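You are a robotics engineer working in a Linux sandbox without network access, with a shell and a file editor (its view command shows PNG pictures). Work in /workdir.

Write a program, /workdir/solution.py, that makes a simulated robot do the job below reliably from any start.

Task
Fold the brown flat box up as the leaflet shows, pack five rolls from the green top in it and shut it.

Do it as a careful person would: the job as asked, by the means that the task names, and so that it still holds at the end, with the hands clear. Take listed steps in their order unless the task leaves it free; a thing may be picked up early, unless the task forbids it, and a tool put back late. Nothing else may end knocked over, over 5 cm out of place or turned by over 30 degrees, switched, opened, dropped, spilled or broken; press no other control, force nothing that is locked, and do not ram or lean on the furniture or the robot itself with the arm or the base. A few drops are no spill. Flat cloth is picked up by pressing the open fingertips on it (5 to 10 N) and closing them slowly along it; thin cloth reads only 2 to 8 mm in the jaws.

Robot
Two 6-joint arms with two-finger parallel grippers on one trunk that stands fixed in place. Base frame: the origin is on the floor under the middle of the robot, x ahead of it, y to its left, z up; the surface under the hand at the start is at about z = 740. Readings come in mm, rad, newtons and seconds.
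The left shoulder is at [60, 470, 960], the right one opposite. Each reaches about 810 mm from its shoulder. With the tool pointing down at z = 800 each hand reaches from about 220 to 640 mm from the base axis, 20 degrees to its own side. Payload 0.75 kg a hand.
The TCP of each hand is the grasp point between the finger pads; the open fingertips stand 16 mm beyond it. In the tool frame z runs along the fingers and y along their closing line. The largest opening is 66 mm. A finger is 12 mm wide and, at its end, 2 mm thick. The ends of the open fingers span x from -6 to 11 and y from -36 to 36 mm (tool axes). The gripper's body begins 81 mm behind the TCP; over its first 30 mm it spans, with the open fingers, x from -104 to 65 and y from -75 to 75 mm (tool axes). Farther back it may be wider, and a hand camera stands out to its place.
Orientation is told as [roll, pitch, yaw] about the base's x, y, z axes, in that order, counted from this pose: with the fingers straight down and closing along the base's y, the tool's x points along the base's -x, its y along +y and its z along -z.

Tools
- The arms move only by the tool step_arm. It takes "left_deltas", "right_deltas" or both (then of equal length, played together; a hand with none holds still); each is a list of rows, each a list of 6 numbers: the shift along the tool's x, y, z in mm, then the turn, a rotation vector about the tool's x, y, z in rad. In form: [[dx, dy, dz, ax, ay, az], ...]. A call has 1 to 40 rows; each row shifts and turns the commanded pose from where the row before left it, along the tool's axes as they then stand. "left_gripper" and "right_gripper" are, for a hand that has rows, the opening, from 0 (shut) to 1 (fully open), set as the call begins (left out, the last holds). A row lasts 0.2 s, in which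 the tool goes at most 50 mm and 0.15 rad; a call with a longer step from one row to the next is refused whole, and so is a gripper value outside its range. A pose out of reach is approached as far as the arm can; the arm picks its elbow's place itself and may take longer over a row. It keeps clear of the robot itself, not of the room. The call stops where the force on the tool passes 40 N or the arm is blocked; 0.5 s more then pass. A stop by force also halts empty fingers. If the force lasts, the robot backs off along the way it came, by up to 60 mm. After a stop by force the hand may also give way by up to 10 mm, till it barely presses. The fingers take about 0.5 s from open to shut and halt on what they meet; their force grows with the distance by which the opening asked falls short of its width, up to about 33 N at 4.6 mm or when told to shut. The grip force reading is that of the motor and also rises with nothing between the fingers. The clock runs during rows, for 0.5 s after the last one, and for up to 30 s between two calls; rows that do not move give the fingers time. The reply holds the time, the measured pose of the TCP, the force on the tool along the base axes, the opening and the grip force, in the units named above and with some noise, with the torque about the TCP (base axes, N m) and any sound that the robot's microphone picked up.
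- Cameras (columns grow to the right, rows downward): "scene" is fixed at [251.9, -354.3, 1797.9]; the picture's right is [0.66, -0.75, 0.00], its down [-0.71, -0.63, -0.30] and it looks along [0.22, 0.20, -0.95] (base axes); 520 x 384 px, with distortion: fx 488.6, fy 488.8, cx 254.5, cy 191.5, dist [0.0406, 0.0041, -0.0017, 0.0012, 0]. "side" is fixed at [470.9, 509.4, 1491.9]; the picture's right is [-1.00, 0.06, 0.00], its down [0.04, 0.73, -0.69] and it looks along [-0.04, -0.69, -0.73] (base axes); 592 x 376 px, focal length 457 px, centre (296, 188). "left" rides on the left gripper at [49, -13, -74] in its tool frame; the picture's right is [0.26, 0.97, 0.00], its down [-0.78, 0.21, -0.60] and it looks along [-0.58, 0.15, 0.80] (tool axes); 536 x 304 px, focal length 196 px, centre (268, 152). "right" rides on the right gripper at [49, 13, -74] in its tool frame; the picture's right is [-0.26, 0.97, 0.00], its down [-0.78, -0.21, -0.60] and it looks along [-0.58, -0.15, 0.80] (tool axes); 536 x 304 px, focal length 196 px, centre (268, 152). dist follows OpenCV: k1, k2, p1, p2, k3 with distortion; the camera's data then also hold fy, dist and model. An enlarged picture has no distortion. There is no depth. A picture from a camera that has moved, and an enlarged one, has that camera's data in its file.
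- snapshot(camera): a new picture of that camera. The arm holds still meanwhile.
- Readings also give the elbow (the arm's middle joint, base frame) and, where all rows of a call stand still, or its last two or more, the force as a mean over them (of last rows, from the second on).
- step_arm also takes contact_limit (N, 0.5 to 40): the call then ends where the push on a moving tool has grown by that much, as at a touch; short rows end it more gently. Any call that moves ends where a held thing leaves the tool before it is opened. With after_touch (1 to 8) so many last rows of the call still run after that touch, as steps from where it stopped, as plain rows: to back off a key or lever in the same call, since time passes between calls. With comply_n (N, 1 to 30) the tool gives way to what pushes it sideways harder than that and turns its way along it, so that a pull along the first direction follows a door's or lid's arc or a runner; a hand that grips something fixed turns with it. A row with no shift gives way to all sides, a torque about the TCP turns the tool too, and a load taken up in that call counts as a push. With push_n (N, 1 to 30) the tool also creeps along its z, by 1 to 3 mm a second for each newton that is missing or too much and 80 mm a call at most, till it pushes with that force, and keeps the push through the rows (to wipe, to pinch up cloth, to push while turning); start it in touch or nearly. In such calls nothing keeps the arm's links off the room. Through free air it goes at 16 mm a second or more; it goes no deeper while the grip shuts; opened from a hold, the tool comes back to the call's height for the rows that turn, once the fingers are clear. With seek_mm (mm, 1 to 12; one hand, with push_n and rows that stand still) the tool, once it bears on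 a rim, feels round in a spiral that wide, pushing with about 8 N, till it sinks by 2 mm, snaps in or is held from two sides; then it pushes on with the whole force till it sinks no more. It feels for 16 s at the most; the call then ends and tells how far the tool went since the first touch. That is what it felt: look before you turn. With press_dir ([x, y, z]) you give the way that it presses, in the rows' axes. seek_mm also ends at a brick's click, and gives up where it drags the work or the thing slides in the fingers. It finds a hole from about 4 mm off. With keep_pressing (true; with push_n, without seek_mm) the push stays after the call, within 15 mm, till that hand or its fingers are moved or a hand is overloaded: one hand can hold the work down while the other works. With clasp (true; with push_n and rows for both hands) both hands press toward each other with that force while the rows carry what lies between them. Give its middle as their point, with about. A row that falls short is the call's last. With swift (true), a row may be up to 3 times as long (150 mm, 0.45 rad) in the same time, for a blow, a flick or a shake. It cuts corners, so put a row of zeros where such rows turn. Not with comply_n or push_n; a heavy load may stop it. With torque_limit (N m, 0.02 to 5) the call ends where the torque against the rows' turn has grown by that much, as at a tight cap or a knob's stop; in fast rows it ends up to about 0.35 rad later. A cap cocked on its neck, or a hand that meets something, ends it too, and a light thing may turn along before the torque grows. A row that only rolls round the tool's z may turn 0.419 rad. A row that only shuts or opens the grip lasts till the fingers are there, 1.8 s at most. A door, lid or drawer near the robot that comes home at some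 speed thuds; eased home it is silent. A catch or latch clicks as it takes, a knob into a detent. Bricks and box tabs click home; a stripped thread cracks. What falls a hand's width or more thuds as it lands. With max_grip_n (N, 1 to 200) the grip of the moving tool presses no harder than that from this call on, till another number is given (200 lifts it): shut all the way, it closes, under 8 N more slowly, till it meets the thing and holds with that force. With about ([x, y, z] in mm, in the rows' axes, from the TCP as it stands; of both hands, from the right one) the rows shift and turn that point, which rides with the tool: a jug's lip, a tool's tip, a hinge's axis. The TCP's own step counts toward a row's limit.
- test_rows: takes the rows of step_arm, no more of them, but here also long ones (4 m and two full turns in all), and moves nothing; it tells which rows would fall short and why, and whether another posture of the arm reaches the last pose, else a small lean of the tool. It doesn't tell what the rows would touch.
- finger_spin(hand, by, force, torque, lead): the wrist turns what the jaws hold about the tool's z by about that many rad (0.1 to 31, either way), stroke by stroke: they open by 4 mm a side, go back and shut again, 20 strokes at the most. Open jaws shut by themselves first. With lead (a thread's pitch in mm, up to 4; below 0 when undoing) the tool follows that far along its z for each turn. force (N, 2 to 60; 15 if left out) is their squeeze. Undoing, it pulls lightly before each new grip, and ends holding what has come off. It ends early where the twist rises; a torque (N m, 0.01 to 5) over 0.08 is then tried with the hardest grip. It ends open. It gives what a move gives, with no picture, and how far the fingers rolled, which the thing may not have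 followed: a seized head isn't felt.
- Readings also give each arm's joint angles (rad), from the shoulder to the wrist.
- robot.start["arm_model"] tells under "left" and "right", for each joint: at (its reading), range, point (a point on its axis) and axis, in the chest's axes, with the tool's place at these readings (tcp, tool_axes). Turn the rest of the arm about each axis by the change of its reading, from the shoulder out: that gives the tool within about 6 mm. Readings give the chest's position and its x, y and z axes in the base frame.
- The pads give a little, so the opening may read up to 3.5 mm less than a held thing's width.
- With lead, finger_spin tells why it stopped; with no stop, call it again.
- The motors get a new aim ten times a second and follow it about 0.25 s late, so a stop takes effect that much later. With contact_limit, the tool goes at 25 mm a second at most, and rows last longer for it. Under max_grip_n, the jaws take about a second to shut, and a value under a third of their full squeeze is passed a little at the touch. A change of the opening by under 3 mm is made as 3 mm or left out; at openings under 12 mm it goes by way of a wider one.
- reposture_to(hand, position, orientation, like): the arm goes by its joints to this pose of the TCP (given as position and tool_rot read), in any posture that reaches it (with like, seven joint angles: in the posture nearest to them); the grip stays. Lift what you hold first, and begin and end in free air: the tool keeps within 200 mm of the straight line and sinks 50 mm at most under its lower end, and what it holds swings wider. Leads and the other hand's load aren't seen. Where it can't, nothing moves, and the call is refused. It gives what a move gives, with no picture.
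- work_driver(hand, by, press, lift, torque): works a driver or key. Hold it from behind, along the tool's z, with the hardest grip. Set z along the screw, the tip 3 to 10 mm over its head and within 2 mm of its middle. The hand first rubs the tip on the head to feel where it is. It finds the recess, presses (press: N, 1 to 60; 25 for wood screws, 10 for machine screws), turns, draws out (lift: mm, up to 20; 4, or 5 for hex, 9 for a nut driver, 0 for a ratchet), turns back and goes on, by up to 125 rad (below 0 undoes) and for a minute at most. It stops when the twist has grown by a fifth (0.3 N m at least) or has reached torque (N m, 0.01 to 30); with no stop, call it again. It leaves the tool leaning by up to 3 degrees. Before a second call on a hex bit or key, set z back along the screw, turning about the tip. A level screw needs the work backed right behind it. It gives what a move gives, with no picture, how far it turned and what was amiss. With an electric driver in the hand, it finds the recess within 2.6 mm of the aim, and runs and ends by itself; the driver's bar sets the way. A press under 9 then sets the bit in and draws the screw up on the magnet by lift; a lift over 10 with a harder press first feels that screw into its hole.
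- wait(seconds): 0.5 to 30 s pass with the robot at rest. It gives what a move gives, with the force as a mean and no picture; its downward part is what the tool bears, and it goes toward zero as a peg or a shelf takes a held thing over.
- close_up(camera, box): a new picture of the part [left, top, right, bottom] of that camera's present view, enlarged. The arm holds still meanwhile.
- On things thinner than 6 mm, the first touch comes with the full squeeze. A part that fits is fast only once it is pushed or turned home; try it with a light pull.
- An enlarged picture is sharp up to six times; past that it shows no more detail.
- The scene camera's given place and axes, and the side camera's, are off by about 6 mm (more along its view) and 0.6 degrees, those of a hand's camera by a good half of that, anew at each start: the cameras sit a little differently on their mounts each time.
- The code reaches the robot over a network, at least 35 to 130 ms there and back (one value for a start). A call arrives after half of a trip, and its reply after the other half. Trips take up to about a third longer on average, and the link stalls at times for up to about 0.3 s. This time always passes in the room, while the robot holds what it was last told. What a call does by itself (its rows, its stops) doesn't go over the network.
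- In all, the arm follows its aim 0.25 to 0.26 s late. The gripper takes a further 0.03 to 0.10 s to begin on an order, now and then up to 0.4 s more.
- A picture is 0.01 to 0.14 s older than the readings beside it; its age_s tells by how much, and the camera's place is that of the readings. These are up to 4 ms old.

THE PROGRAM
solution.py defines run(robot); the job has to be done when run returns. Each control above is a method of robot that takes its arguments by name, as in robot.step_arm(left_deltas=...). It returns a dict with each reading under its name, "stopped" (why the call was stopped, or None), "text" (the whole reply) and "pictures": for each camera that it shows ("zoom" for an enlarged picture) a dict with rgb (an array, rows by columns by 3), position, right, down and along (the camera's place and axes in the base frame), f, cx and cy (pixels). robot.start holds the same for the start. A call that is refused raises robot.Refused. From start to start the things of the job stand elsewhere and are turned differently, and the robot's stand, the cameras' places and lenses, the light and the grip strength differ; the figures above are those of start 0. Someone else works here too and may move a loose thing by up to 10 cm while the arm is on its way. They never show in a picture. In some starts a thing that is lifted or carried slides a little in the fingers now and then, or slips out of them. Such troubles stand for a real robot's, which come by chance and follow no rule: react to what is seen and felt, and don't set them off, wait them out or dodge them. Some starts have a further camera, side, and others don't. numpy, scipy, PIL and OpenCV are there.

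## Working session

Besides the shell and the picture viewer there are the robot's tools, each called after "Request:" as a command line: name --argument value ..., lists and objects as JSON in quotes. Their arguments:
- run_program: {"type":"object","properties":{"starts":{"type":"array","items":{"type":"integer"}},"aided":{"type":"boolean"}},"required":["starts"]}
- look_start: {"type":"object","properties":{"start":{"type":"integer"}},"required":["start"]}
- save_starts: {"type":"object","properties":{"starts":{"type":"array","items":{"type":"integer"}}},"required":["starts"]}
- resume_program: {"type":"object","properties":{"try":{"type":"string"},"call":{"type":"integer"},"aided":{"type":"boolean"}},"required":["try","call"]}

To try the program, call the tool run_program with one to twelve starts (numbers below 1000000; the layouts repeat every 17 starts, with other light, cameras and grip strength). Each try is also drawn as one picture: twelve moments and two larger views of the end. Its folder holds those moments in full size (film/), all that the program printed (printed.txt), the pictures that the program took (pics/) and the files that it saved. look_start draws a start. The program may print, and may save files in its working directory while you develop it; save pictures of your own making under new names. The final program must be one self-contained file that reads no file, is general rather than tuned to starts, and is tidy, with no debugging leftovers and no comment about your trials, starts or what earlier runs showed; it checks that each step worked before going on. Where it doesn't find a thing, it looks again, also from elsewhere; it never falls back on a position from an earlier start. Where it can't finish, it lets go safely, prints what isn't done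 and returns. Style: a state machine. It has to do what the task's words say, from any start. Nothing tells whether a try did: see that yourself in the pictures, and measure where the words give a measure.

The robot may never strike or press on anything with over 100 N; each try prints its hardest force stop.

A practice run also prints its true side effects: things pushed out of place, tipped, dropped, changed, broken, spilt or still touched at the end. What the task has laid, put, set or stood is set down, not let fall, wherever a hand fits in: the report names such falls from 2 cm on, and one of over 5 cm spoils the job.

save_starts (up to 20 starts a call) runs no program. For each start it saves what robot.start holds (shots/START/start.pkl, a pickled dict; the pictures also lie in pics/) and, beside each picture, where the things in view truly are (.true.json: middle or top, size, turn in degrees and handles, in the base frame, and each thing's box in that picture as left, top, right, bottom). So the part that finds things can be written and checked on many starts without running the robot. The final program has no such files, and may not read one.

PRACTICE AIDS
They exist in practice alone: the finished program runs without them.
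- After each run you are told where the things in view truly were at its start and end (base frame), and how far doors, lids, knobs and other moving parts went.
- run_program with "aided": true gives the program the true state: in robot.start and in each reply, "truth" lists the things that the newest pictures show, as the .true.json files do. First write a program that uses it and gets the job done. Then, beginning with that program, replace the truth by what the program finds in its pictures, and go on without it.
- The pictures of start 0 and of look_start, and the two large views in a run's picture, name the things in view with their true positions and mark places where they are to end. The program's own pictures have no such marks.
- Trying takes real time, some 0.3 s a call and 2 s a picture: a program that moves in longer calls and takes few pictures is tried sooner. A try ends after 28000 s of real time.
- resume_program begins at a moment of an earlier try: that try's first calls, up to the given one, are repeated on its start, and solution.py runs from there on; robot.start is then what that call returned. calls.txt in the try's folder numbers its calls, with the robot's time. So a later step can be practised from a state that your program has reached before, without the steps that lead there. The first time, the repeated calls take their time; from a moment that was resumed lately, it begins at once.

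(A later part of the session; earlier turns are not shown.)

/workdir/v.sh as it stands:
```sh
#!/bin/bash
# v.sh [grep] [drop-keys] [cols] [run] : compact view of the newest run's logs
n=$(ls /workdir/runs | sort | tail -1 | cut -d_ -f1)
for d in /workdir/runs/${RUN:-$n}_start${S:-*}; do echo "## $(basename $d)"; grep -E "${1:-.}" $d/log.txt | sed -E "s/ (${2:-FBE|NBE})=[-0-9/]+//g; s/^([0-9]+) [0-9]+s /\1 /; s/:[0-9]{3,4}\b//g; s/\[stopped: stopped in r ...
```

```bash
cd /workdir; sed -n 1,440p src/6_job.py
```

```text
# ------------------------------------------------------------------------------------------------------------- job

PARKED = {"left": frame(DOWN, (300, 430, 1000)), "right": frame(DOWN, (300, -600, 1000))}
SIDES_PLACE = on_table(420, -255)
FOLDING_PLACE = on_table(395, -85)
ROLL_AREA = (210, -240), (750, 390)
ROLL_SEATS = ((48, -43), (-48, -43), (48, 37), (-48, 37), (0, -3))
EARS = {end: [f"{side} {end} ear" for side in ("near", "far")] for end in ("back", "front")}
EAR_SWEEP = 168
LOCKING_HOLD, ABOVE_SLOTS = -57, 22
OVER_ROLLS, OVER_WALLS = 27, 62
LID_FLAPS = {"near wing": (93, 165), "far wing": (93, 165), "tuck": (55, 125)}
LOCKED = {**front_folds(90, 180), "near side": 89, "far side": 89, "near front ear": 90, "far front ear": 90}
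OPEN_FRONTS = [front_folds(front, lip) for front in range(0, 67, 6) for lip in range(0, 73, 8)]
OPEN_FRONTS += [{"front": front, "rim": rim, "inner": inner}
                for front in range(30, 67, 6) for rim in (20, 36, 50) for inner in (44, 56, 68)]
FRONT_OPTIONS = OPEN_FRONTS + [front_folds(90, 180)]
LOCK_OPTIONS = [{**LOCKED, **option, "near side": 76, "far side": 76} for option in OPEN_FRONTS] + [LOCKED]
LIP_OPTIONS = [{"rim": rim, "inner": inner} for rim in range(30, 81, 10) for inner in range(10, 81, 10)]
LID_GUESSES = [{"back": back, "lid": lid} for back, lid in ((0, 0), (24, 0), (45, 15), (52, 47), (88, 90))]
LID_OPTIONS = [{"back": back, "lid": lid} for back in range(0, 91, 6) for lid in range(0, 97, 6)]


def options_for(name):
    return [{name: fold} for fold in range(0, 101, 3)]


class Job:
    """The state machine. Each state does one step, checks it and gives the next state."""

    def __init__(self, robot):
        self.robot, self.world = robot, World()
        self.left, self.right = (Hand(name, robot, self.world) for name in ("left", "right"))
        self.left.other, self.right.other = self.right, self.left
        self.scene = View("scene", robot.start["pictures"]["scene"])
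        self.rolls, self.green, self.packed = [], None, []
        self.pinning, self.packing_place = None, None

    # ---- looking

    def park(self, *hands):
        for hand in hands or (self.left, self.right):
            if apart(hand.goal, PARKED[hand.name])[0] > 20:
                hand.travel(PARKED[hand.name], OPEN, above=230)

    def scene_view(self, points=None):
        """A picture from the scene camera, enlarged to the part that holds the points if there are any."""
        if points is None:
            picture = self.robot.snapshot(camera="scene")["pictures"]["scene"]
        else:
            self.scene.pose = self.world.camera(self.scene)
            at = self.scene.project(points)
            part = np.clip([*at.min(0), *at.max(0)], 0, [*self.scene.size] * 2)
            picture = self.robot.close_up(camera="scene", box=[int(v) for v in part])["pictures"]["zoom"]
        view = View("scene", picture, self.scene.cast)
        view.pose = self.world.camera(view)
        return view

    def box_view(self):
        return self.scene_view(apply(self.world.box(), level_grid((-190, -360), (191, 221), 20, 40).reshape(-1, 3)))

    def locate(self, yaws, guesses=({},)):
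        """Finds the box anywhere in the scene camera's picture, with the best of some guesses at its folds."""
        self.park()
        view = self.scene_view()
        near = self.world.x[:2] if self.world.x[:2].any() else vec(450, -200)
        found = [(*find_box(view, {**self.world.folds(), **guess}, near, yaws), guess) for guess in guesses]
        place, quality, guess = max(found, key=lambda entry: entry[1])
        if quality < 0.3:
            raise Setback("the box is not in the picture")
        for index, (value, sigma) in enumerate(zip(place, (20, 20, 0.06))):
            self.world.reset(index, value, sigma)
        self.world.expect(guess, 8)
        self.world.see(view)

    def observe(self, hand, options=(), slack=4.0, earlier=()):
        """Looks at the box with a hand's camera; it may have slid by about `slack` since the last look."""
        self.world.loosen(slack, slack / 4)
        view = hand.look()
        if not (self.world.see(view, options, 12, earlier) or self.world.see(view, options, 40, earlier)):
            raise Setback("the box does not look as expected")
        if hand.cast is None:
            hand.cast = view.cast
        return view

    def look_from(self, hand, pose, options=(), slack=4.0, above=110, earlier=()):
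        pose = within_reach(hand.name, pose)
        if pose is None:
            raise Setback("the box is out of reach")
        hand.travel(pose, OPEN, above)
        return self.observe(hand, options, slack, earlier)

    def calibrate(self, hand, centre, views):
        """Looks at the box in several postures, which tells how far off the arm's joints read."""
        for offset, toward, tilt, spin in views:
            tip = apply(self.world.box(), centre) + offset
            back = unit((SHOULDER[hand.name] - tip) * (1, 1, 0))
            while spare_reach(hand.name, pointing(tip, toward, tilt, spin)) < 20:
                tip = tip + 10 * back
            self.look_from(hand, pointing(tip, toward, tilt, spin), slack=0.3)

    def list_rolls(self):
        """Finds the rolls on the green top and maps where the top is free."""
        self.park()
        grid = level_grid(*ROLL_AREA, 5, TABLE_Z)
        views = [self.scene_view(grid[::10, ::10].reshape(-1, 3))]
        self.left.travel(pointing(vec(500, 230, TABLE_Z + 220)), OPEN)
        views.append(self.left.look())
        self.rolls, green = [], np.zeros(grid.shape[:2], bool)
        for view in views:
            if len(self.rolls) + len(self.packed) < ROLLS:
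                self.rolls += [roll for roll in find_rolls(view, *ROLL_AREA) if not self.in_box(roll)
                               and all(np.linalg.norm(roll - other) > 45 for other in self.rolls)]
            card, seen = view.from_above(view.card, grid)
            green |= (card < -0.3) & seen
        for roll in self.rolls:
            green |= np.linalg.norm(grid[..., :2] - roll, axis=2) < ROLL_RADIUS + 14
        green = cv2.morphologyEx(green.astype(np.uint8), cv2.MORPH_CLOSE, np.ones((3, 3), np.uint8))
        margin = 5 * cv2.distanceTransform(green, cv2.DIST_L2, 5)
        self.green = [grid[margin > least][:, :2] for least in (ROLL_RADIUS + 10, ROLL_RADIUS - 2)]

    def rolls_in_box(self):
        view = self.look_from(self.left, self.world.box() @ pointing(vec(-40, 85, 125), -70, 5))
        middle = self.world.x[:2]
        return [roll for roll in find_rolls(view, middle - 110, middle + 110, TABLE_Z + CARD, 1.0)
                if self.in_box(roll)]

    def box_is_at(self, place, mm, degrees):
        return np.less(apart(self.world.box(), place), (mm, degrees)).all()

    def in_box(self, point):
        return is_in(self.world.box(), point)

    # ---- holding and shifting the box

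    def stand_by(self, hand):
        """Takes a hand to its own side of the box, out of the other one's way."""
        end = -1 if hand is self.right else 1
        hand.travel(self.world.box() @ pointing(vec(0, 200 * end, 110), -90 * end, 20))

    def pin(self, hand):
        """Holds the base down with a hand's open fingertips, leaning away from the other hand."""
        if self.pinning is hand:
            return
        self.unpin()
        end = -1 if hand is self.right else 1

        def pose(height):
            return self.world.box() @ pointing(vec(0, 68 * end, height + 2.3), -90 * end, 28, 180)

        self.stand_by(hand.other)
        hand.travel(pose(90), 46, settle=1, tolerance=3)
        hand.move([pose(10)], step=25, settle=1)
        self.pinning = hand
        hand.send(hand.plan([pose(2)], 4, 0.1) + hand.plan([pose(1)], 0.3, 0.1, 22))

    def unpin(self):
        hand, self.pinning = self.pinning, None
        if hand:
            start = hand.goal
            hand.send(hand.plan([up(5) @ start], 2, 0.1) + hand.plan([up(95) @ start], 30, 0.1))

    def drag_blank(self):
        """Shifts and turns the flat blank, with the fingertips pressed on it, until its near side lies handy."""
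        hand = self.right
        for _ in range(4):
            turned = on_table(*self.world.x[:2], np.clip(self.world.x[2], -0.15, 0.5))
            least_x = apply(turned, np.vstack(list(CORNERS.values())))[:, 0].min()
            by = max(266 - apply(turned, vec(-160, 0, 0))[0], min(200 - least_x, 0))
            askew = apart(turned, self.world.box())[1] > 9
            if -30 < by < 10 and not askew:
                return

            def pose(height, k=0.0):
                held = pointing(vec(0, -230 if askew else -40, height))
                return between(self.world.box(), shift(by, 0, 0) @ turned, k) @ held

            self.look_from(hand, pose(70))
            hand.move([pose(10)], step=20)
            hand.send(hand.plan([pose(2)], 4, 0.1) + hand.plan([pose(1)], 0.5, 0.1, 10)
                      + hand.plan([pose(1, k) for k in (0.3, 0.6, 1)], 12, 0.05, 10)
                      + hand.plan([pose(5, 1)], 2, 0.1) + hand.plan([pose(70, 1)], 30, 0.1))
            self.locate(self.world.x[2] + np.radians(np.arange(-60, 61, 4)))

    def bring(self, goal, mm=14, degrees=4):
        """Slides the box by its near side wall until it stands at the goal."""
        hand = self.right
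        for _ in range(3):
            if self.box_is_at(goal, mm, degrees):
                return
            self.unpin()
            self.park(self.left)
            across, fold = Across(hand, "near side"), max(self.world.fold("near side"), 84)

            def pose(width, lift=0.0):
                return up(lift) @ across.middle(36 * xz(fold) - HALF * EZ, fold - 90, width)

            hand.travel(pose(40, 45), 40)
            self.observe(hand)
            hand.move([pose(40)], step=15, settle=1)
            hand.push([pose(2)], 0)
            start = self.world.box()
            path = [between(start, goal, k) @ inverse(start) @ pose(2, 1.5) for k in np.linspace(0, 1, 6)]
            hand.push(path + [up(-1.5) @ path[-1]], step=20, twist=0.06)
            self.world.moved_to(goal)
            hand.set_width(40, rows=1)
            hand.move([pose(40, 70)])
            self.observe(hand, slack=8)
        raise Setback("the box does not come to its place")

    def hold_front(self, along, lean, height):
        """Takes the locked front wall in the left hand's jaws."""
        hand = self.left
        across = Across(hand, "front", along, lean)
        hand.travel(across.middle(vec(-3.5, 0, 75), 0, 36), 36)
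        self.observe(hand)
        hand.move([across.middle(vec(-3.5, 0, height), 0, 36)], step=15, settle=1)
        hand.set_width(0)
        if not 5 < hand.width < 14:
            raise Setback("the front wall is not in the jaws")

    def let_front_go(self):
        self.left.push([self.left.goal] * 2, 34, FULL_GRIP)
        self.left.move([up(65) @ self.left.goal])

    # ---- folding

    def measure_flap(self, across, name):
        """Gives a flap's fold, seen from high up outside its crease and from inside."""
        views = []
        for out, height, back, slack in ((50, 190, 50, 12), (-55, 110, 60, 0.5)):
            pose = across.middle(vec(out, 0, height), 0, OPEN) @ shift(back, 0, 0)
            views.append(self.look_from(across.hand, pose, options_for(name), slack, earlier=views))
        return self.world.fold(name)

    def fold_flap(self, name, enough, last):
        """Folds a flap over with the right hand, pass by pass, until it stays up by itself."""
        hand, reached, outer = self.right, 0.0, 0.0
        for _ in range(10):
            across = Across(hand, name, FLAP_ALONG[name])
            if self.measure_flap(across, name) >= enough - (6 if reached > last - 5 else 0):
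                return
            work = FlapPass(across, name, outer)
            hand.move([work.over(70), work.over()], work.width)
            self.observe(hand, slack=0.5)
            work = FlapPass(across, name, outer)
            work.land()
            reached = work.fold(last)
            outer = np.clip(outer + (-0.25 if work.slid else 0.4), -0.5, 1.2)
            self.world.expect({name: max(rest_after(reached), work.start)}, 10)
            self.world.expect({part: max(self.world.fold(part), 0) for part in carried_by([name]) - {name}}, 1.5)
        raise Setback(f"the {name} does not stay up")

    def sweep_ear(self, hand, name):
        """Turns an ear in, far past its place. The finger pushes low, so that the side wall doesn't give instead."""
        def pose(fold):
            return ear_pose(hand, name, fold)

        astride = ear_pose(hand, name, 0, OPEN, 32)
        hand.travel(up(65) @ astride, OPEN)
        self.observe(hand, slack=1)
        hand.move([up(10) @ ear_pose(hand, name, 0, OPEN, 32)], step=20, settle=1, tolerance=2)
        hand.push([ear_pose(hand, name, 0, gap=6)], 20, step=4, settle=1)
        for folds in np.split(np.linspace(0, EAR_SWEEP, 18), 6):
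            hand.push([pose(fold) for fold in folds], step=6)
        hand.push([pose(EAR_SWEEP + 6)], step=8)
        hand.push([pose(fold) for fold in np.linspace(EAR_SWEEP, 75, 6)] + [up(75) @ pose(75)], step=15)
        self.world.expect({name: 85, PANELS[name][0]: 72}, 6)

    def turn_ears_in(self, hand, end):
        self.bring(FOLDING_PLACE, 20, 6)
        self.pin(hand.other)
        for name in EARS[end]:
            for _ in range(3):
                if self.world.fold(name) > 72:
                    break
                self.sweep_ear(hand, name)
                self.look_from(hand, self.world.box() @ ear_view(name), options_for(name))
            else:
                raise Setback(f"the {name} does not stay in")

    def look_at_front(self):
        """Gives the folds of the front wall and of its lip, the rim with the inner wall."""
        across = Across(self.left, "front")
        self.look_from(self.left, across.outer(vec(75, 0, 120), -5) @ shift(45, 0, 0), FRONT_OPTIONS)
        return max(self.world.fold("front"), 0), max(self.world.fold("rim") + self.world.fold("inner"), 0)

    def lift_front(self, front, lip):
        """Goes under the raised lip and carries the front wall upright."""
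        hand = self.left
        across = Across(hand, "front")

        def outer(point):
            return across.outer(point, -35)

        depth = min((lip_point(front, lip, 57.5)[2] - 2) / sin(50), 32)
        path = [lip_point(front + b, l, 57.5) - depth * xz(max(front + b + l, 50)) for b, l in ((0, lip), (0, 35), (5, 50))]
        hand.travel(outer(path[0] + vec(45, 0, 25)), OPEN)
        hand.move([outer(path[0] + vec(20, 0, 1)), outer(path[0] + vec(4, 0, 0))], step=10, settle=1)
        rise = ((10, 45, 20), (20, 42, 14), (35, 38, 14), (50, 36, 14), (65, 36, 14), (80, 36, 14), (94, 36, 14))
        path += [lip_point(*stage) for stage in rise if stage[0] > front + 5]
        hand.push([outer(point) for point in path], step=5)
        back = lip_point(70, 30, 14), lip_point(50, 25, 14), lip_point(45, 22, 14, 25), lip_point(45, 22, 70, 45)
        hand.push([outer(point) for point in back], step=10)
        self.world.expect(front_folds(40, 24), 10)
        self.world.expect({name: self.world.fold(name) - 5 for name in ("near side", "far side")}, 6)

    def hold_side(self, name, press=0):
        """Takes a side wall in the right hand's jaws and holds it a little past upright."""
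        hand, box = self.right, self.world.box()
        hand.travel(side_pose(box, name, 30, 90, 9, 45), 48, above=90)
        hand.move([side_pose(box, name, 30, 90, 9)], step=15, settle=1)
        hand.push([side_pose(box, name, 30, 90, 4)] + [side_pose(box, name, 30, 94)] * 2, 0)
        if press:
            hand.push([side_pose(box, name, 29.5, 94)], step=0.2, press=press)

    def let_side_go(self, name):
        hand, box = self.right, self.world.box()
        hand.push([side_pose(box, name, 30, 92)])
        hand.set_width(30, rows=1)
        hand.move([side_pose(box, name, 30, 90, 0, 50)])

    def roll_lip_over(self):
        """Pushes the front wall up against the ears, turns its lip inward and sets the sides upright."""
        hand = self.left
        across, lip = Across(hand, "front", -35, -10), self.world.fold("rim") + self.world.fold("inner")

        def pose(point, roll, width):
            return across.inner(point + 3 * xz(roll), roll, width)

        def fold_to(stages, width):
            hand.push([pose(lip_point(b, l, 33), roll, width) for b, l, roll in stages], width,
                      step=4, settle=1, tolerance=2)

        hand.travel(pose(vec(140, 0, 45), -42, 4), 4, above=150)
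        self.unpin()
        self.hold_side("near side", press=7)
        if lip < 60:
            hand.move([pose(vec(122, 0, 22), -42, 4)], step=15, settle=1)
            hand.push([pose(vec(90, 0, 24), -42, 4), pose(lip_point(30, lip, 33), -42, 4)], step=6)
            fold_to(((45, lip, -44), (65, max(lip, 25), -42), (85, max(lip, 30), -36)), 4)
            fold_to(((92, max(lip, 40), -32), (92, 60, -30)), 50)
            fold_to(((92, 82, -28),), 50)
        else:
            hand.move([across.outer(vec(140, 0, 40), -42), across.outer(vec(70, 0, 24), -42)], OPEN, step=15, settle=1)
            hand.push([across.outer(vec(1, 0, 28), -42)], step=4, settle=1)
            hand.push([across.outer(vec(1, 0, 36), -28, 46)], 46, step=4)
        self.let_side_go("near side")
        self.hold_side("far side")
        self.let_side_go("far side")
        self.world.expect({**LOCKED, **front_folds(90, 82)}, 3)
        self.observe(self.right, LIP_OPTIONS)

    def push_lip_down(self):
        """Leads the inner wall down to the front wall; where its edge jams, the jaws are rolled to lift it."""
        hand = self.left
        across, press = Across(hand, "front", LOCKING_HOLD), 3.0

        def lead(fold, roll, r):
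            point = lip_point(90, fold, r) + 3 * xz(roll) * np.clip((150 - fold) / 40, 0, 1)
            top = vec(HALF, 0, WALL) - point
            width = max(top[0] / cos(roll), top @ xz(roll - PAD_SLOPE))
            pose = across.inner(point, roll, width, np.interp(roll, (-20, 0), (-10, -22)))
            hand.push([pose], width if fold < 180 else 0, FULL_GRIP, step=4, twist=0.06, press=press,
                      at=-across.side * width / 2 * (fold < 150))
            return np.clip(press + 0.35 * (hand.pose[2, 3] - pose[2, 3]), -2, 9)

        def squeeze():
            width = max(hand.width + 6, 16)
            hand.push([across.inner(vec(-3.5 - width / 2, 0, ABOVE_SLOTS), 0, width, -22)], width, twist=0.06,
                      settle=1, tolerance=4)
            hand.set_width(0, rows=3)

        for stage in ((92, -25, 36), (112, -20, 37), (130, -14, 38), (145, -8, 39), (160, -3, 40), (180, 0, 40)):
            press = lead(*stage)
        squeeze()
        for _ in range(2):
            if hand.width > 13:
                for stage in ((154, 6, 50), (160, 14, 52), (180, 14, 52)):
                    press = lead(*stage)
                squeeze()
        if hand.width > 13:
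            raise Setback("the inner wall does not come to the front wall")

    def press_tabs_home(self):
        """Presses on the ridge of the two front walls while the left hand works them, until the tabs click."""
        hand = self.right

        def pose(y, z):
            return self.world.box() @ pointing(vec(88, y + 0.6, z + 0.5), 90, 26, 202)

        def on_ridge():
            return hand.pose[2, 3] > pose(80, 51)[2, 3]

        self.world.expect(LOCKED, 0.5)
        self.world.expect({"rim": 70, "inner": 110}, 4)
        for y in (79, 82, 76):
            self.look_from(hand, pose(66, 100), slack=8)
            hand.move([pose(y, 63)], 0, step=6, settle=3, tolerance=1.5)
            hand.send(hand.plan([pose(y, 57)], 1.5, 0.1) + hand.plan([pose(y, 56)], 0.3, 0.1, 6))
            for z, press in ((55, 15), (54.7, 19), (54.4, 22)):
                if on_ridge() and self.clicks < 2:
                    with contextlib.suppress(Setback):
                        hand.push([pose(y, z)], step=0.15, press=press)
                if on_ridge() and self.clicks < 2:
                    self.work_walls()
            hand.drop_plans()
            hand.move([hand.pose @ shift(0, 0, -back) for back in (2, 4, 60)], step=15)
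            if self.clicks >= 2:
                break
        hand.move([pose(20, 115)])

    def work_walls(self):
        """Rolls the jaws that hold the two front walls, which drags the inner one down, and takes a new grip."""
        hand, held = self.left, self.left.goal
        for roll in (6, 12):
            hand.push([about(held[:3, 3], turn_deg(self.world.box()[:3, 0], roll)) @ held], twist=0.03, press=4)
            if self.clicks >= 2:
                return
        hand.push([hand.goal] * 2, 20)
        hand.push([held], twist=0.08)
        hand.set_width(0, rows=3)

    @property
    def clicks(self):
        return self.left.clicks + self.right.clicks

    # ---- lid

    def swing_lid_up(self, across, low):
        """Goes under the open lid and carries it over the upright back wall."""
        hand = self.right
        hand.move([paddle(across, low, 0, width=20)], step=16)
        rise = [stage for stage in ((25, 4), (33, 7), (42, 9), (52, 11), (62, 12), (72, 12), (82, 12), (90, 13))
                if stage[0] > low + 5]
        hand.push([paddle(across, *stage, width=np.interp(stage[0], (25, 55), (20, OPEN))) for stage in rise], OPEN,
                  step=14)
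        for stages in (((22, 122), (29, 100), (35, 76)), ((40, 58), (46, 53))):
            hand.push([paddle(across, 90, lid, at) for lid, at in stages], step=8, settle=1)
```

```bash
cd /workdir; sed -n 441,861p src/6_job.py
```

```text
    def push_back_wall_up(self, across, back, lid):
        """Sets the back wall upright under a lid that is folded already, and slides one finger up onto the lid."""
        hand = self.right
        path = [across.inner(44 * xz(fold) + 4.5 * EX, -45, 20) for fold in np.linspace(back - 30, 91, 6)]
        hand.move([shift(*across.frame[:3, 0] * 50) @ path[0], path[0]], step=25, settle=1)
        hand.push(path, step=5, settle=1)
        hand.push([across.inner(vec(3, 0, WALL + 2), -45, 20)], step=3)
        for at, width in ((8, 20), (22, 35), (36, 50), (50, OPEN)):
            hand.push([paddle(across, 90, lid + 4, at, width)], width, step=5)

    def lower_lid(self, across, rise):
        """Presses the lid down, as hard as its wings need, until it is open by this angle; gives the angle reached."""
        hand, goal, press = self.right, paddle(across, 90, 90 - rise, 48), self.right.press
        fingertip = TIP - across.side * OPEN / 2 * EY
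        for _ in range(4):
            hand.push([goal], step=3, press=press, at=-across.side * OPEN / 2)
            miss = (apply(hand.pose, fingertip) - apply(goal, fingertip)) @ across.frame[:3, :3] @ xz(90 - rise)
            if miss < 1.5 or press >= 18:
                break
            press = min(press + 0.6 * miss, 18)
        return rise + math.degrees(miss / 48)

    def tuck_in(self, front, behind, rise):
        """Holds the tuck flap bent in while the lid comes down, until its end is behind the front wall."""
        hand, tuck = self.left, self.world.fold("tuck")
        hand.move([poke(front, 115, 50), poke(front, 115, 105), poke(front, *tuck_face(rise, tuck, 32, 10))],
                  step=15, settle=1)
        for folds in ((tuck, 80, 100), (118,)):
            hand.push([poke(front, *tuck_face(rise, fold, 32)) for fold in folds], step=6, settle=1)
        for aim, fold, r in ((20, 118, 30), (16, 114, 27), (12, 108, 22)):
            rise = max(self.lower_lid(behind, aim), 12)
            hand.push([poke(front, *tuck_face(rise, fold, r))], step=4)
        hand.move([poke(front, 100, 68), poke(front, 130, 100)], step=15)

    # ---- rolls

    def plan_carry(self, hand, roll, spots, others):
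        """The least tilted poses to take a roll and to put it on the first of the spots within reach, or None."""
        for tilt in range(0, 53, 4):
            take = roll_hold(hand.name, roll, tilt, others, self.world.box())
            for spot in () if take is None else spots:
                put = roll_hold(hand.name, spot, tilt, others, self.world.box())
                if put is not None:
                    return take, put, spot
        return None

    def carry(self, hand, roll, spots, others):
        """Takes a roll, carries it no higher than it must and sets it down on one of the spots; gives that spot."""
        aimed = None
        for _ in range(5):
            plan = self.plan_carry(hand, roll, spots, others)
            if plan is None:
                raise Setback("a roll cannot be carried to its place")
            take, put, spot = plan
            if aimed is not None and np.linalg.norm(roll - aimed) < 20:
                break
            hand.travel(up(42) @ take @ shift(12, 0, -18), OPEN, above=100)
            seen = find_rolls(hand.look(), roll - 110, roll + 110, floor_at(self.world.box(), roll), 1.0)
            others = [nearest(seen, other, 25) for other in others]
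            seen = [found for found in seen if all(np.linalg.norm(found - other) > 25 for other in others)]
            if not seen:
                raise Setback("a roll is not where it was")
            aimed, roll = roll, nearest(seen, roll)
        else:
            raise Setback("a roll does not stay where it is")
        hand.move([up(50) @ take, up(22) @ take], settle=2, tolerance=2.5)
        hand.push([take], step=15)
        if hand.pose[2, 3] > take[2, 3] + 9:
            raise Setback("something is in the fingers' way")
        hand.settle(1, 2.5)
        hand.set_width(0)
        if not 48 < hand.width < 57:
            raise Setback("the roll is not in the jaws")
        high = up(hand.pose[2, 3] - take[2, 3])
        hand.taken_at, put = high @ take, high @ put
        if self.in_box(spot) and not self.in_box(roll):
            self.lift_over_wall(hand, put, spot)
        else:
            hand.travel(up(OVER_ROLLS) @ put, above=OVER_ROLLS + 23, settle=1, tolerance=2)
        self.set_down(hand, put)
        return spot

    def lift_over_wall(self, hand, put, spot):
        """Brings a roll low up to the box, sees that the box is still there and lifts the roll over the front wall."""
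        box = self.world.box()
        local = apply(inverse(box), vec(*spot, 0))

        def pose(y, z):
            return frame(pos=box[:3, :3] @ vec(-0.4 * local[0], y - local[1], z)) @ put

        hand.travel(pose(145, OVER_ROLLS), above=OVER_ROLLS + 23)
        view = self.box_view()
        if outline_clash(view, self.world.box_in(view), panel_frames(self.world.folds())) > 0.5:
            raise Setback("the box has been moved")
        over = [pose(140, OVER_WALLS - 8), pose(130, OVER_WALLS), pose(12, OVER_WALLS), pose(12, OVER_ROLLS)]
        hand.move(over + [up(OVER_ROLLS) @ put], step=40, settle=1, tolerance=2)

    @staticmethod
    def set_down(hand, pose):
        hand.move([up(1) @ pose], step=15, settle=1)
        if hand.pose[2, 3] > pose[2, 3] + 11:
            raise Setback("something is in the roll's way")
        hand.taken_at, held = None, hand.width > 46
        hand.set_width(60, rows=1)
        hand.move([up(70) @ pose])
        if not held:
            raise Setback("the roll has slipped from the jaws")

    def shift_roll(self, hand, index, allowed, cost):
        """Carries a roll low over the top to the best of the allowed spots that is free."""
        others = self.rolls[:index] + self.rolls[index + 1:]
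        spots = [spot for area in self.green for spot in sorted(filter(allowed, area), key=cost)
                 if all(np.linalg.norm(spot - other) > 63 for other in others)]
        self.rolls[index] = self.carry(hand, self.rolls[index], spots, others)

    @staticmethod
    def is_aside(point, margin=0):
        return (point - margin > (270, 165)).all() and np.linalg.norm(point - SHOULDER["left"][:2]) + margin < 650

    def put_aside(self, index):
        """Brings a roll on the top to the left, off the place where the box is folded and near the left hand."""
        left, right = (np.linalg.norm(self.rolls[index] - SHOULDER[name][:2]) for name in ("left", "right"))
        hand = self.right if left > max(right, 680) else self.left
        self.park(hand.other)
        if min(left, right) > 700:
            self.shift_roll(hand, index, lambda spot: np.linalg.norm(spot - SHOULDER[hand.name][:2]) < 665,
                            lambda spot: np.linalg.norm(spot - self.rolls[index]))
        if hand is self.right:
            self.shift_roll(hand, index, lambda spot: spot[0] > 330, lambda spot: np.linalg.norm(spot - (380, -10)))
            self.park(hand)
        self.shift_roll(self.left, index, lambda spot: self.is_aside(spot, 12),
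                        lambda spot: 5 * abs(spot[1] - 210) + spot[0])

    # ---- states

    def survey(self):
        self.locate(np.radians(np.arange(-180, 180, 4)))
        self.calibrate(self.right, vec(0, -70, 0), (((-60, -50, 115), 80, 0, 0), ((-20, 70, 95), 110, 20, -90),
                                                    ((-100, 40, 95), -140, 18, -130)))
        self.park(self.right)
        self.calibrate(self.left, vec(0, 150, 0), (((-20, 90, 115), -80, 20, 0), ((-90, 70, 95), -60, 15, -45),
                                                   ((20, 70, 90), -70, 35, 50)))
        return "clear"

    def clear(self):
        for _ in range(3):
            self.list_rolls()
            if len(self.rolls) < ROLLS:
                raise Setback(f"only {len(self.rolls)} rolls are to be seen")
            if all(self.is_aside(roll) for roll in self.rolls):
                return "near_side"
            for index in sorted(range(len(self.rolls)), key=lambda i: -self.rolls[i][1]):
                if not self.is_aside(self.rolls[index]):
                    self.put_aside(index)
        raise Setback("the rolls do not stay aside")

    def near_side(self):
        self.park(self.left)
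        if self.world.fold("near side") < 30:
            self.drag_blank()
        self.fold_flap("near side", 78, 148)
        return "far_side"

    def far_side(self):
        self.bring(SIDES_PLACE)
        self.fold_flap("far side", 78, 148)
        return "lip"

    def lip(self):
        self.bring(SIDES_PLACE, 35, 12)
        self.fold_flap("rim", 20, 64)
        return "back_ears"

    def back_ears(self):
        self.turn_ears_in(self.right, "back")
        return "front_ears"

    def front_ears(self):
        self.turn_ears_in(self.left, "front")
        return "front_wall"

    def front_wall(self):
        self.bring(FOLDING_PLACE, 30, 10)
        if not self.pinning:
            self.stand_by(self.right)
        for _ in range(4):
            front, lip = self.look_at_front()
            if lip > 150:
                self.unpin()
                self.right.travel(self.world.box() @ pointing(vec(88, -60, 110), 90, 24, 180))
                self.hold_front(LOCKING_HOLD, -22, ABOVE_SLOTS)
                return "lock"
            if front > 26:
                return "lip_over"
            self.pin(self.right)
            self.lift_front(front, max(lip, 15))
        raise Setback("the front wall does not stay up")

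    def lip_over(self):
        self.roll_lip_over()
        self.push_lip_down()
        return "lock"

    def lock(self):
        if self.clicks < 2:
            self.press_tabs_home()
        self.let_front_go()
        front, lip = self.look_at_front()
        if front < 84 or lip < 150 or self.clicks < 2:
            raise Setback("the front wall has not locked")
        self.world.expect(LOCKED, 1)
        return "lid_flaps"

    def lid_flaps(self):
        self.park(self.left)
        for name, (enough, last) in LID_FLAPS.items():
            if self.world.fold(name) < enough - 6:
                self.bring(on_table(418, -110), 60 if name != "near wing" or self.world.x[0] > 408 else 8, 10)
                self.fold_flap(name, enough, last)
        return "to_rolls"

    def to_rolls(self):
        if self.packing_place is None:
            self.packing_place = on_table(395, min([60] + [roll[1] - 148 for roll in self.rolls]))
        if self.box_is_at(self.packing_place, 40, 12):
            return "back_wall"
        if self.world.x[1] < -60:
            self.bring(FOLDING_PLACE, 50, 10)
            self.stand_by(self.right)
        self.hold_front(-40, -22, 30)
        start, held = self.world.box(), self.left.goal
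        self.left.push([up(1) @ between(start, self.packing_place, k) @ inverse(start) @ held for k in (0.3, 0.6, 1)],
                       step=15, settle=1)
        self.world.moved_to(self.packing_place)
        self.let_front_go()
        self.observe(self.left)
        if not self.box_is_at(self.packing_place, 30, 10):
            raise Setback("the box does not come to the rolls")
        return "back_wall"

    def back_wall(self):
        view = self.look_at_lid()
        if self.world.fold("back") < 15:
            blocking = [name for name in EARS["back"]
                        if self.world.see(view, options_for(name), 6) and self.world.fold(name) < 79]
            self.hold_front(0, 0, 14)
            for name in blocking:
                self.sweep_ear(self.right, name)
                self.world.expect(LOCKED, 1)
            self.crease_back()
            self.let_front_go()
            self.look_at_lid()
        if self.world.fold("back") < 15:
            raise Setback("the lid does not stay off the top")
        self.park(self.right)
        return "pack"

    def crease_back(self):
        """Tips the empty box forward, goes under the lid and raises it once, so that it stays off the top."""
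        left, right = self.left, self.right
        across, box, held = Across(right, "back"), self.world.box(), left.goal
        right.travel(across.inner(vec(250, 0, 40), -45, 20), 20, above=150)

        def tipped(angle):
            return box @ about(vec(0, 83, 0), turn_deg(-EX, angle)) @ inverse(box) @ held

        left.push([tipped(angle) for angle in (5, 10, 17)], twist=0.06)
        right.push([paddle(across, back, lid, width=20) for back, lid in ((14, 0), (20, 2), (25, 4))], step=16)
        left.push([tipped(angle) for angle in (12, 6, 0)], twist=0.06, press=3)
        rise = (33, 7), (42, 9), (52, 11), (62, 12), (72, 12), (80, 12)
        right.push([paddle(across, back, lid, width=20) for back, lid in rise], step=14)
        right.push([paddle(across, back, lid, width=20) for back, lid in rise[-2::-1] + ((22, 3), (12, 0))]
                   + [across.inner(vec(260, 0, 45), -45, 20)], step=20)
        self.world.expect({"back": 24, "lid": 0}, 8)

    def look_at_lid(self):
        pose = self.world.box() @ pointing(vec(-150, -170, 200), 20, 5)
        return self.look_from(self.right, pose, LID_OPTIONS, above=200)

    def pack(self):
        for _ in range(2 * ROLLS):
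            inside = self.rolls_in_box()
            seats = {seat: apply(self.world.box(), vec(*seat, 0))[:2] for seat in ROLL_SEATS}
            self.packed = [seat for seat in self.packed if any(np.linalg.norm(seats[seat] - roll) < 14 for roll in inside)]
            if len(self.packed) == ROLLS:
                return "shut"
            strays = [roll for roll in inside if all(np.linalg.norm(seats[seat] - roll) >= 14 for seat in self.packed)]
            if not (strays or self.rolls):
                self.list_rolls()
            if not (strays or self.rolls):
                raise Setback("a roll is missing")
            seat = next(seat for seat in ROLL_SEATS if seat not in self.packed)
            for roll in strays or self.rolls:
                others = [other for other in inside + self.rolls if other is not roll]
                if self.plan_carry(self.left, roll, [seats[seat]], others):
                    break
            else:
                if not strays:
                    self.put_aside(0)
                    continue
            self.rolls = [other for other in self.rolls if other is not roll]
            self.carry(self.left, roll, [seats[seat]], others)
            self.packed.append(seat)
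        raise Setback("the rolls do not stay in their places")

    def shut(self):
        self.look_at_lid()
        back, lid = self.world.fold("back"), self.world.fold("lid")
        if back + lid > 174:
            return "check"
        if lid < 25 and not self.box_is_at(self.packing_place, 45, 15):
            return "to_rolls"
        front, behind = Across(self.left, "front"), Across(self.right, "back")
        self.look_from(self.left, poke(front, 125, 80, -35))
        self.left.move([poke(front, 100, 42), poke(front, 83, 42)], 0, step=12, settle=1)
        self.right.travel(behind.inner(vec(260, 0, 45), -45, 20), 20, above=200)
        if lid < 25:
            self.swing_lid_up(behind, back + 0.7 * lid - 9)
        else:
            self.push_back_wall_up(behind, back, lid)
        for rise in (36, 30, 25):
            reached = self.lower_lid(behind, rise)
        if reached > 33:
            raise Setback("the lid's wings do not go in")
        self.tuck_in(front, behind, reached)
        for rise in (7, 3):
            self.lower_lid(behind, rise)
        off = paddle(behind, 90, 84, 48)
        self.right.send(self.right.plan([off], 1, 0.1) + self.right.plan([off @ shift(0, 0, -70)], 20, 0.1))
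        self.world.expect({"back": 88, "lid": 90, "tuck": 88, "near wing": 88, "far wing": 88,
                           "near back ear": 90, "far back ear": 90}, 2)
        return "check"

    def check(self):
        hand = self.left

        def pose(height):
            return self.world.box() @ pointing(vec(0, 55, height), 0, 0, 90)

        self.park(self.right)
        for least in (-9, 3, 6):
            self.look_from(hand, self.world.box() @ pointing(vec(-30, 150, 110), -70, 10), LID_OPTIONS)
            gap = 180 - self.world.fold("back") - self.world.fold("lid")
            if gap > 14:
                break
            if gap < least:
                self.park()
                return "done"
            hand.travel(pose(100), 50)
            hand.move([pose(90)], step=10, settle=1)
            hand.push([pose(60), pose(54)], step=4, press=2 + max(least, 0), settle=2)
            hand.send(hand.plan([pose(60)], 2, 0.1) + hand.plan([pose(110)], 25, 0.1))
        raise Setback("the lid does not stay shut")

    def let_go(self):
        """Sets down what is carried, opens both hands and lifts them clear."""
        self.pinning = None
        for hand in (self.left, self.right):
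            hand.drop_plans()
            back, hand.taken_at = hand.taken_at, None
            if back is not None and hand.width > 46:
                hand.travel(up(30) @ back, above=90)
                self.set_down(hand, back)
            elif hand.pose[2, 3] < TABLE_Z + 130:
                hand.set_width(min(max(hand.width + 12, 30), OPEN), grip=FULL_GRIP)
                hand.move([hand.pose @ shift(0, 0, -75)], step=15)

    def recover(self, unsure):
        """Lets go, finds the box again and measures the folds that were being worked on."""
        self.let_go()
        guesses = LID_GUESSES if LID_OPTIONS in unsure else [{}]
        self.locate(self.world.x[2] + np.radians(np.arange(-45, 46, 3)), guesses)
        if unsure:
            view = self.box_view()
            for options in unsure:
                self.world.see(view, options, reach=24)


Step = collections.namedtuple("Step", "words retry unsure")
STEPS = {
    "survey": Step("finding the box", "survey", []),
    "clear": Step("putting the rolls aside", "clear", []),
    "near_side": Step("folding up the near side", "near_side", [options_for("near side")]),
    "far_side": Step("folding up the far side", "far_side", [options_for("far side")]),
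    "lip": Step("creasing the front wall's lip", "lip", [FRONT_OPTIONS]),
    "back_ears": Step("turning in the back ears", "back_ears", [options_for(ear) for ear in EARS["back"]]),
    "front_ears": Step("turning in the front ears", "front_ears", [options_for(ear) for ear in EARS["front"]]),
    "front_wall": Step("folding up the front wall", "front_wall", [FRONT_OPTIONS]),
    "lip_over": Step("folding the lip over", "front_wall", [LOCK_OPTIONS]),
    "lock": Step("locking the front wall", "front_wall", [LOCK_OPTIONS]),
    "lid_flaps": Step("folding the lid's flaps", "lid_flaps", [options_for(flap) for flap in LID_FLAPS]),
    "to_rolls": Step("bringing the box to the rolls", "to_rolls", []),
    "back_wall": Step("creasing the back wall", "to_rolls", [LID_OPTIONS]),
    "pack": Step("packing the rolls", "to_rolls", []),
    "shut": Step("shutting the lid", "shut", [LID_OPTIONS, options_for("tuck")]),
    "check": Step("pressing the lid home", "shut", [LID_OPTIONS, options_for("tuck")]),
}
TRIES = 6


def run(robot, job=None, state="survey"):
    job = job or Job(robot)
    setbacks, failed = collections.Counter(), None
    while state != "done" and max(setbacks.values(), default=0) < TRIES:
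        try:
            if failed:
                job.recover(STEPS[failed].unsure)
            failed = None
            state = getattr(job, state)()
        except (Setback, robot.Refused) as trouble:
            failed = failed or state
            print(f"Setback in {STEPS[failed].words}: {trouble}")
            setbacks[failed] += 1
            state = STEPS[failed].retry
    if state == "done":
        print("The box is folded, packed with five rolls and shut.")
        return
    with contextlib.suppress(Setback, robot.Refused):
        job.let_go()
        job.park()
    print("Not done:", ", ".join(step.words for step in list(STEPS.values())[list(STEPS).index(state):]))
```

```bash
cd /workdir; cat ed.py; cat sum.sh; awk 'length>120{print FILENAME": "FNR": "length}' src/[0-9]*.py; grep -n "FIXED_CAMERA" src/*.py *.py | grep -v solution
```

```text
"""usage in heredoc: from ed import *; sub(file, old, new)"""
import glob
def sub(n,old,new,count=1):
    p=glob.glob(f'/workdir/src/{n}*.py')[0]; s=open(p).read()
    assert s.count(old)>=1, ('missing',n,old[:80])
    assert count!=1 or s.count(old)==1, ('many',n,old[:80])
    open(p,'w').write(s.replace(old,new))
def cut(n,start,end,new):
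    """replace from start up to (not including) end"""
    p=glob.glob(f'/workdir/src/{n}*.py')[0]; s=open(p).read()
    assert s.count(start)==1, ('start',s.count(start),start)
    i=s.index(start); j=s.index(end,i+len(start)) if end else len(s)
    open(p,'w').write(s[:i]+new+s[j:])
#!/bin/bash
# sum.sh : setbacks and end of the newest batch
./v.sh "SETBACK|SHOT|Error|Trace" "FBE|NBE|NFE|FFE" 400 | sed -E 's/stopped in row ([0-9]+) \((left|right) hand\): the force[^;]*; the commanded pose is now the measured one/FORCE \2/; s/!!! SETBACK/!/; s/\[\[.*//' | cut -c1-170
src/2_vision.py: 47: 121
src/2_vision.py: 342: 121
src/3_world.py: 99: 121
src/4_rig.py: 142: 122
src/6_job.py: 297: 124
src/6_job.py: 724: 123
src/3_world.py:5:FIXED_CAMERA = {"scene": slice(17, 23), "side": slice(23, 29)}
src/3_world.py:22:        for part in FIXED_CAMERA.values():
src/3_world.py:59:        if view.name in FIXED_CAMERA:
src/3_world.py:60:            return view.given @ nudge(x[FIXED_CAMERA[view.name]])
src/3_world.py:69:        parts = [PLACE, FOLDS] + [table[view.name] for table in (FIXED_CAMERA, JOINT_OFFSET, PLAY, MOUNT_TURN)
```

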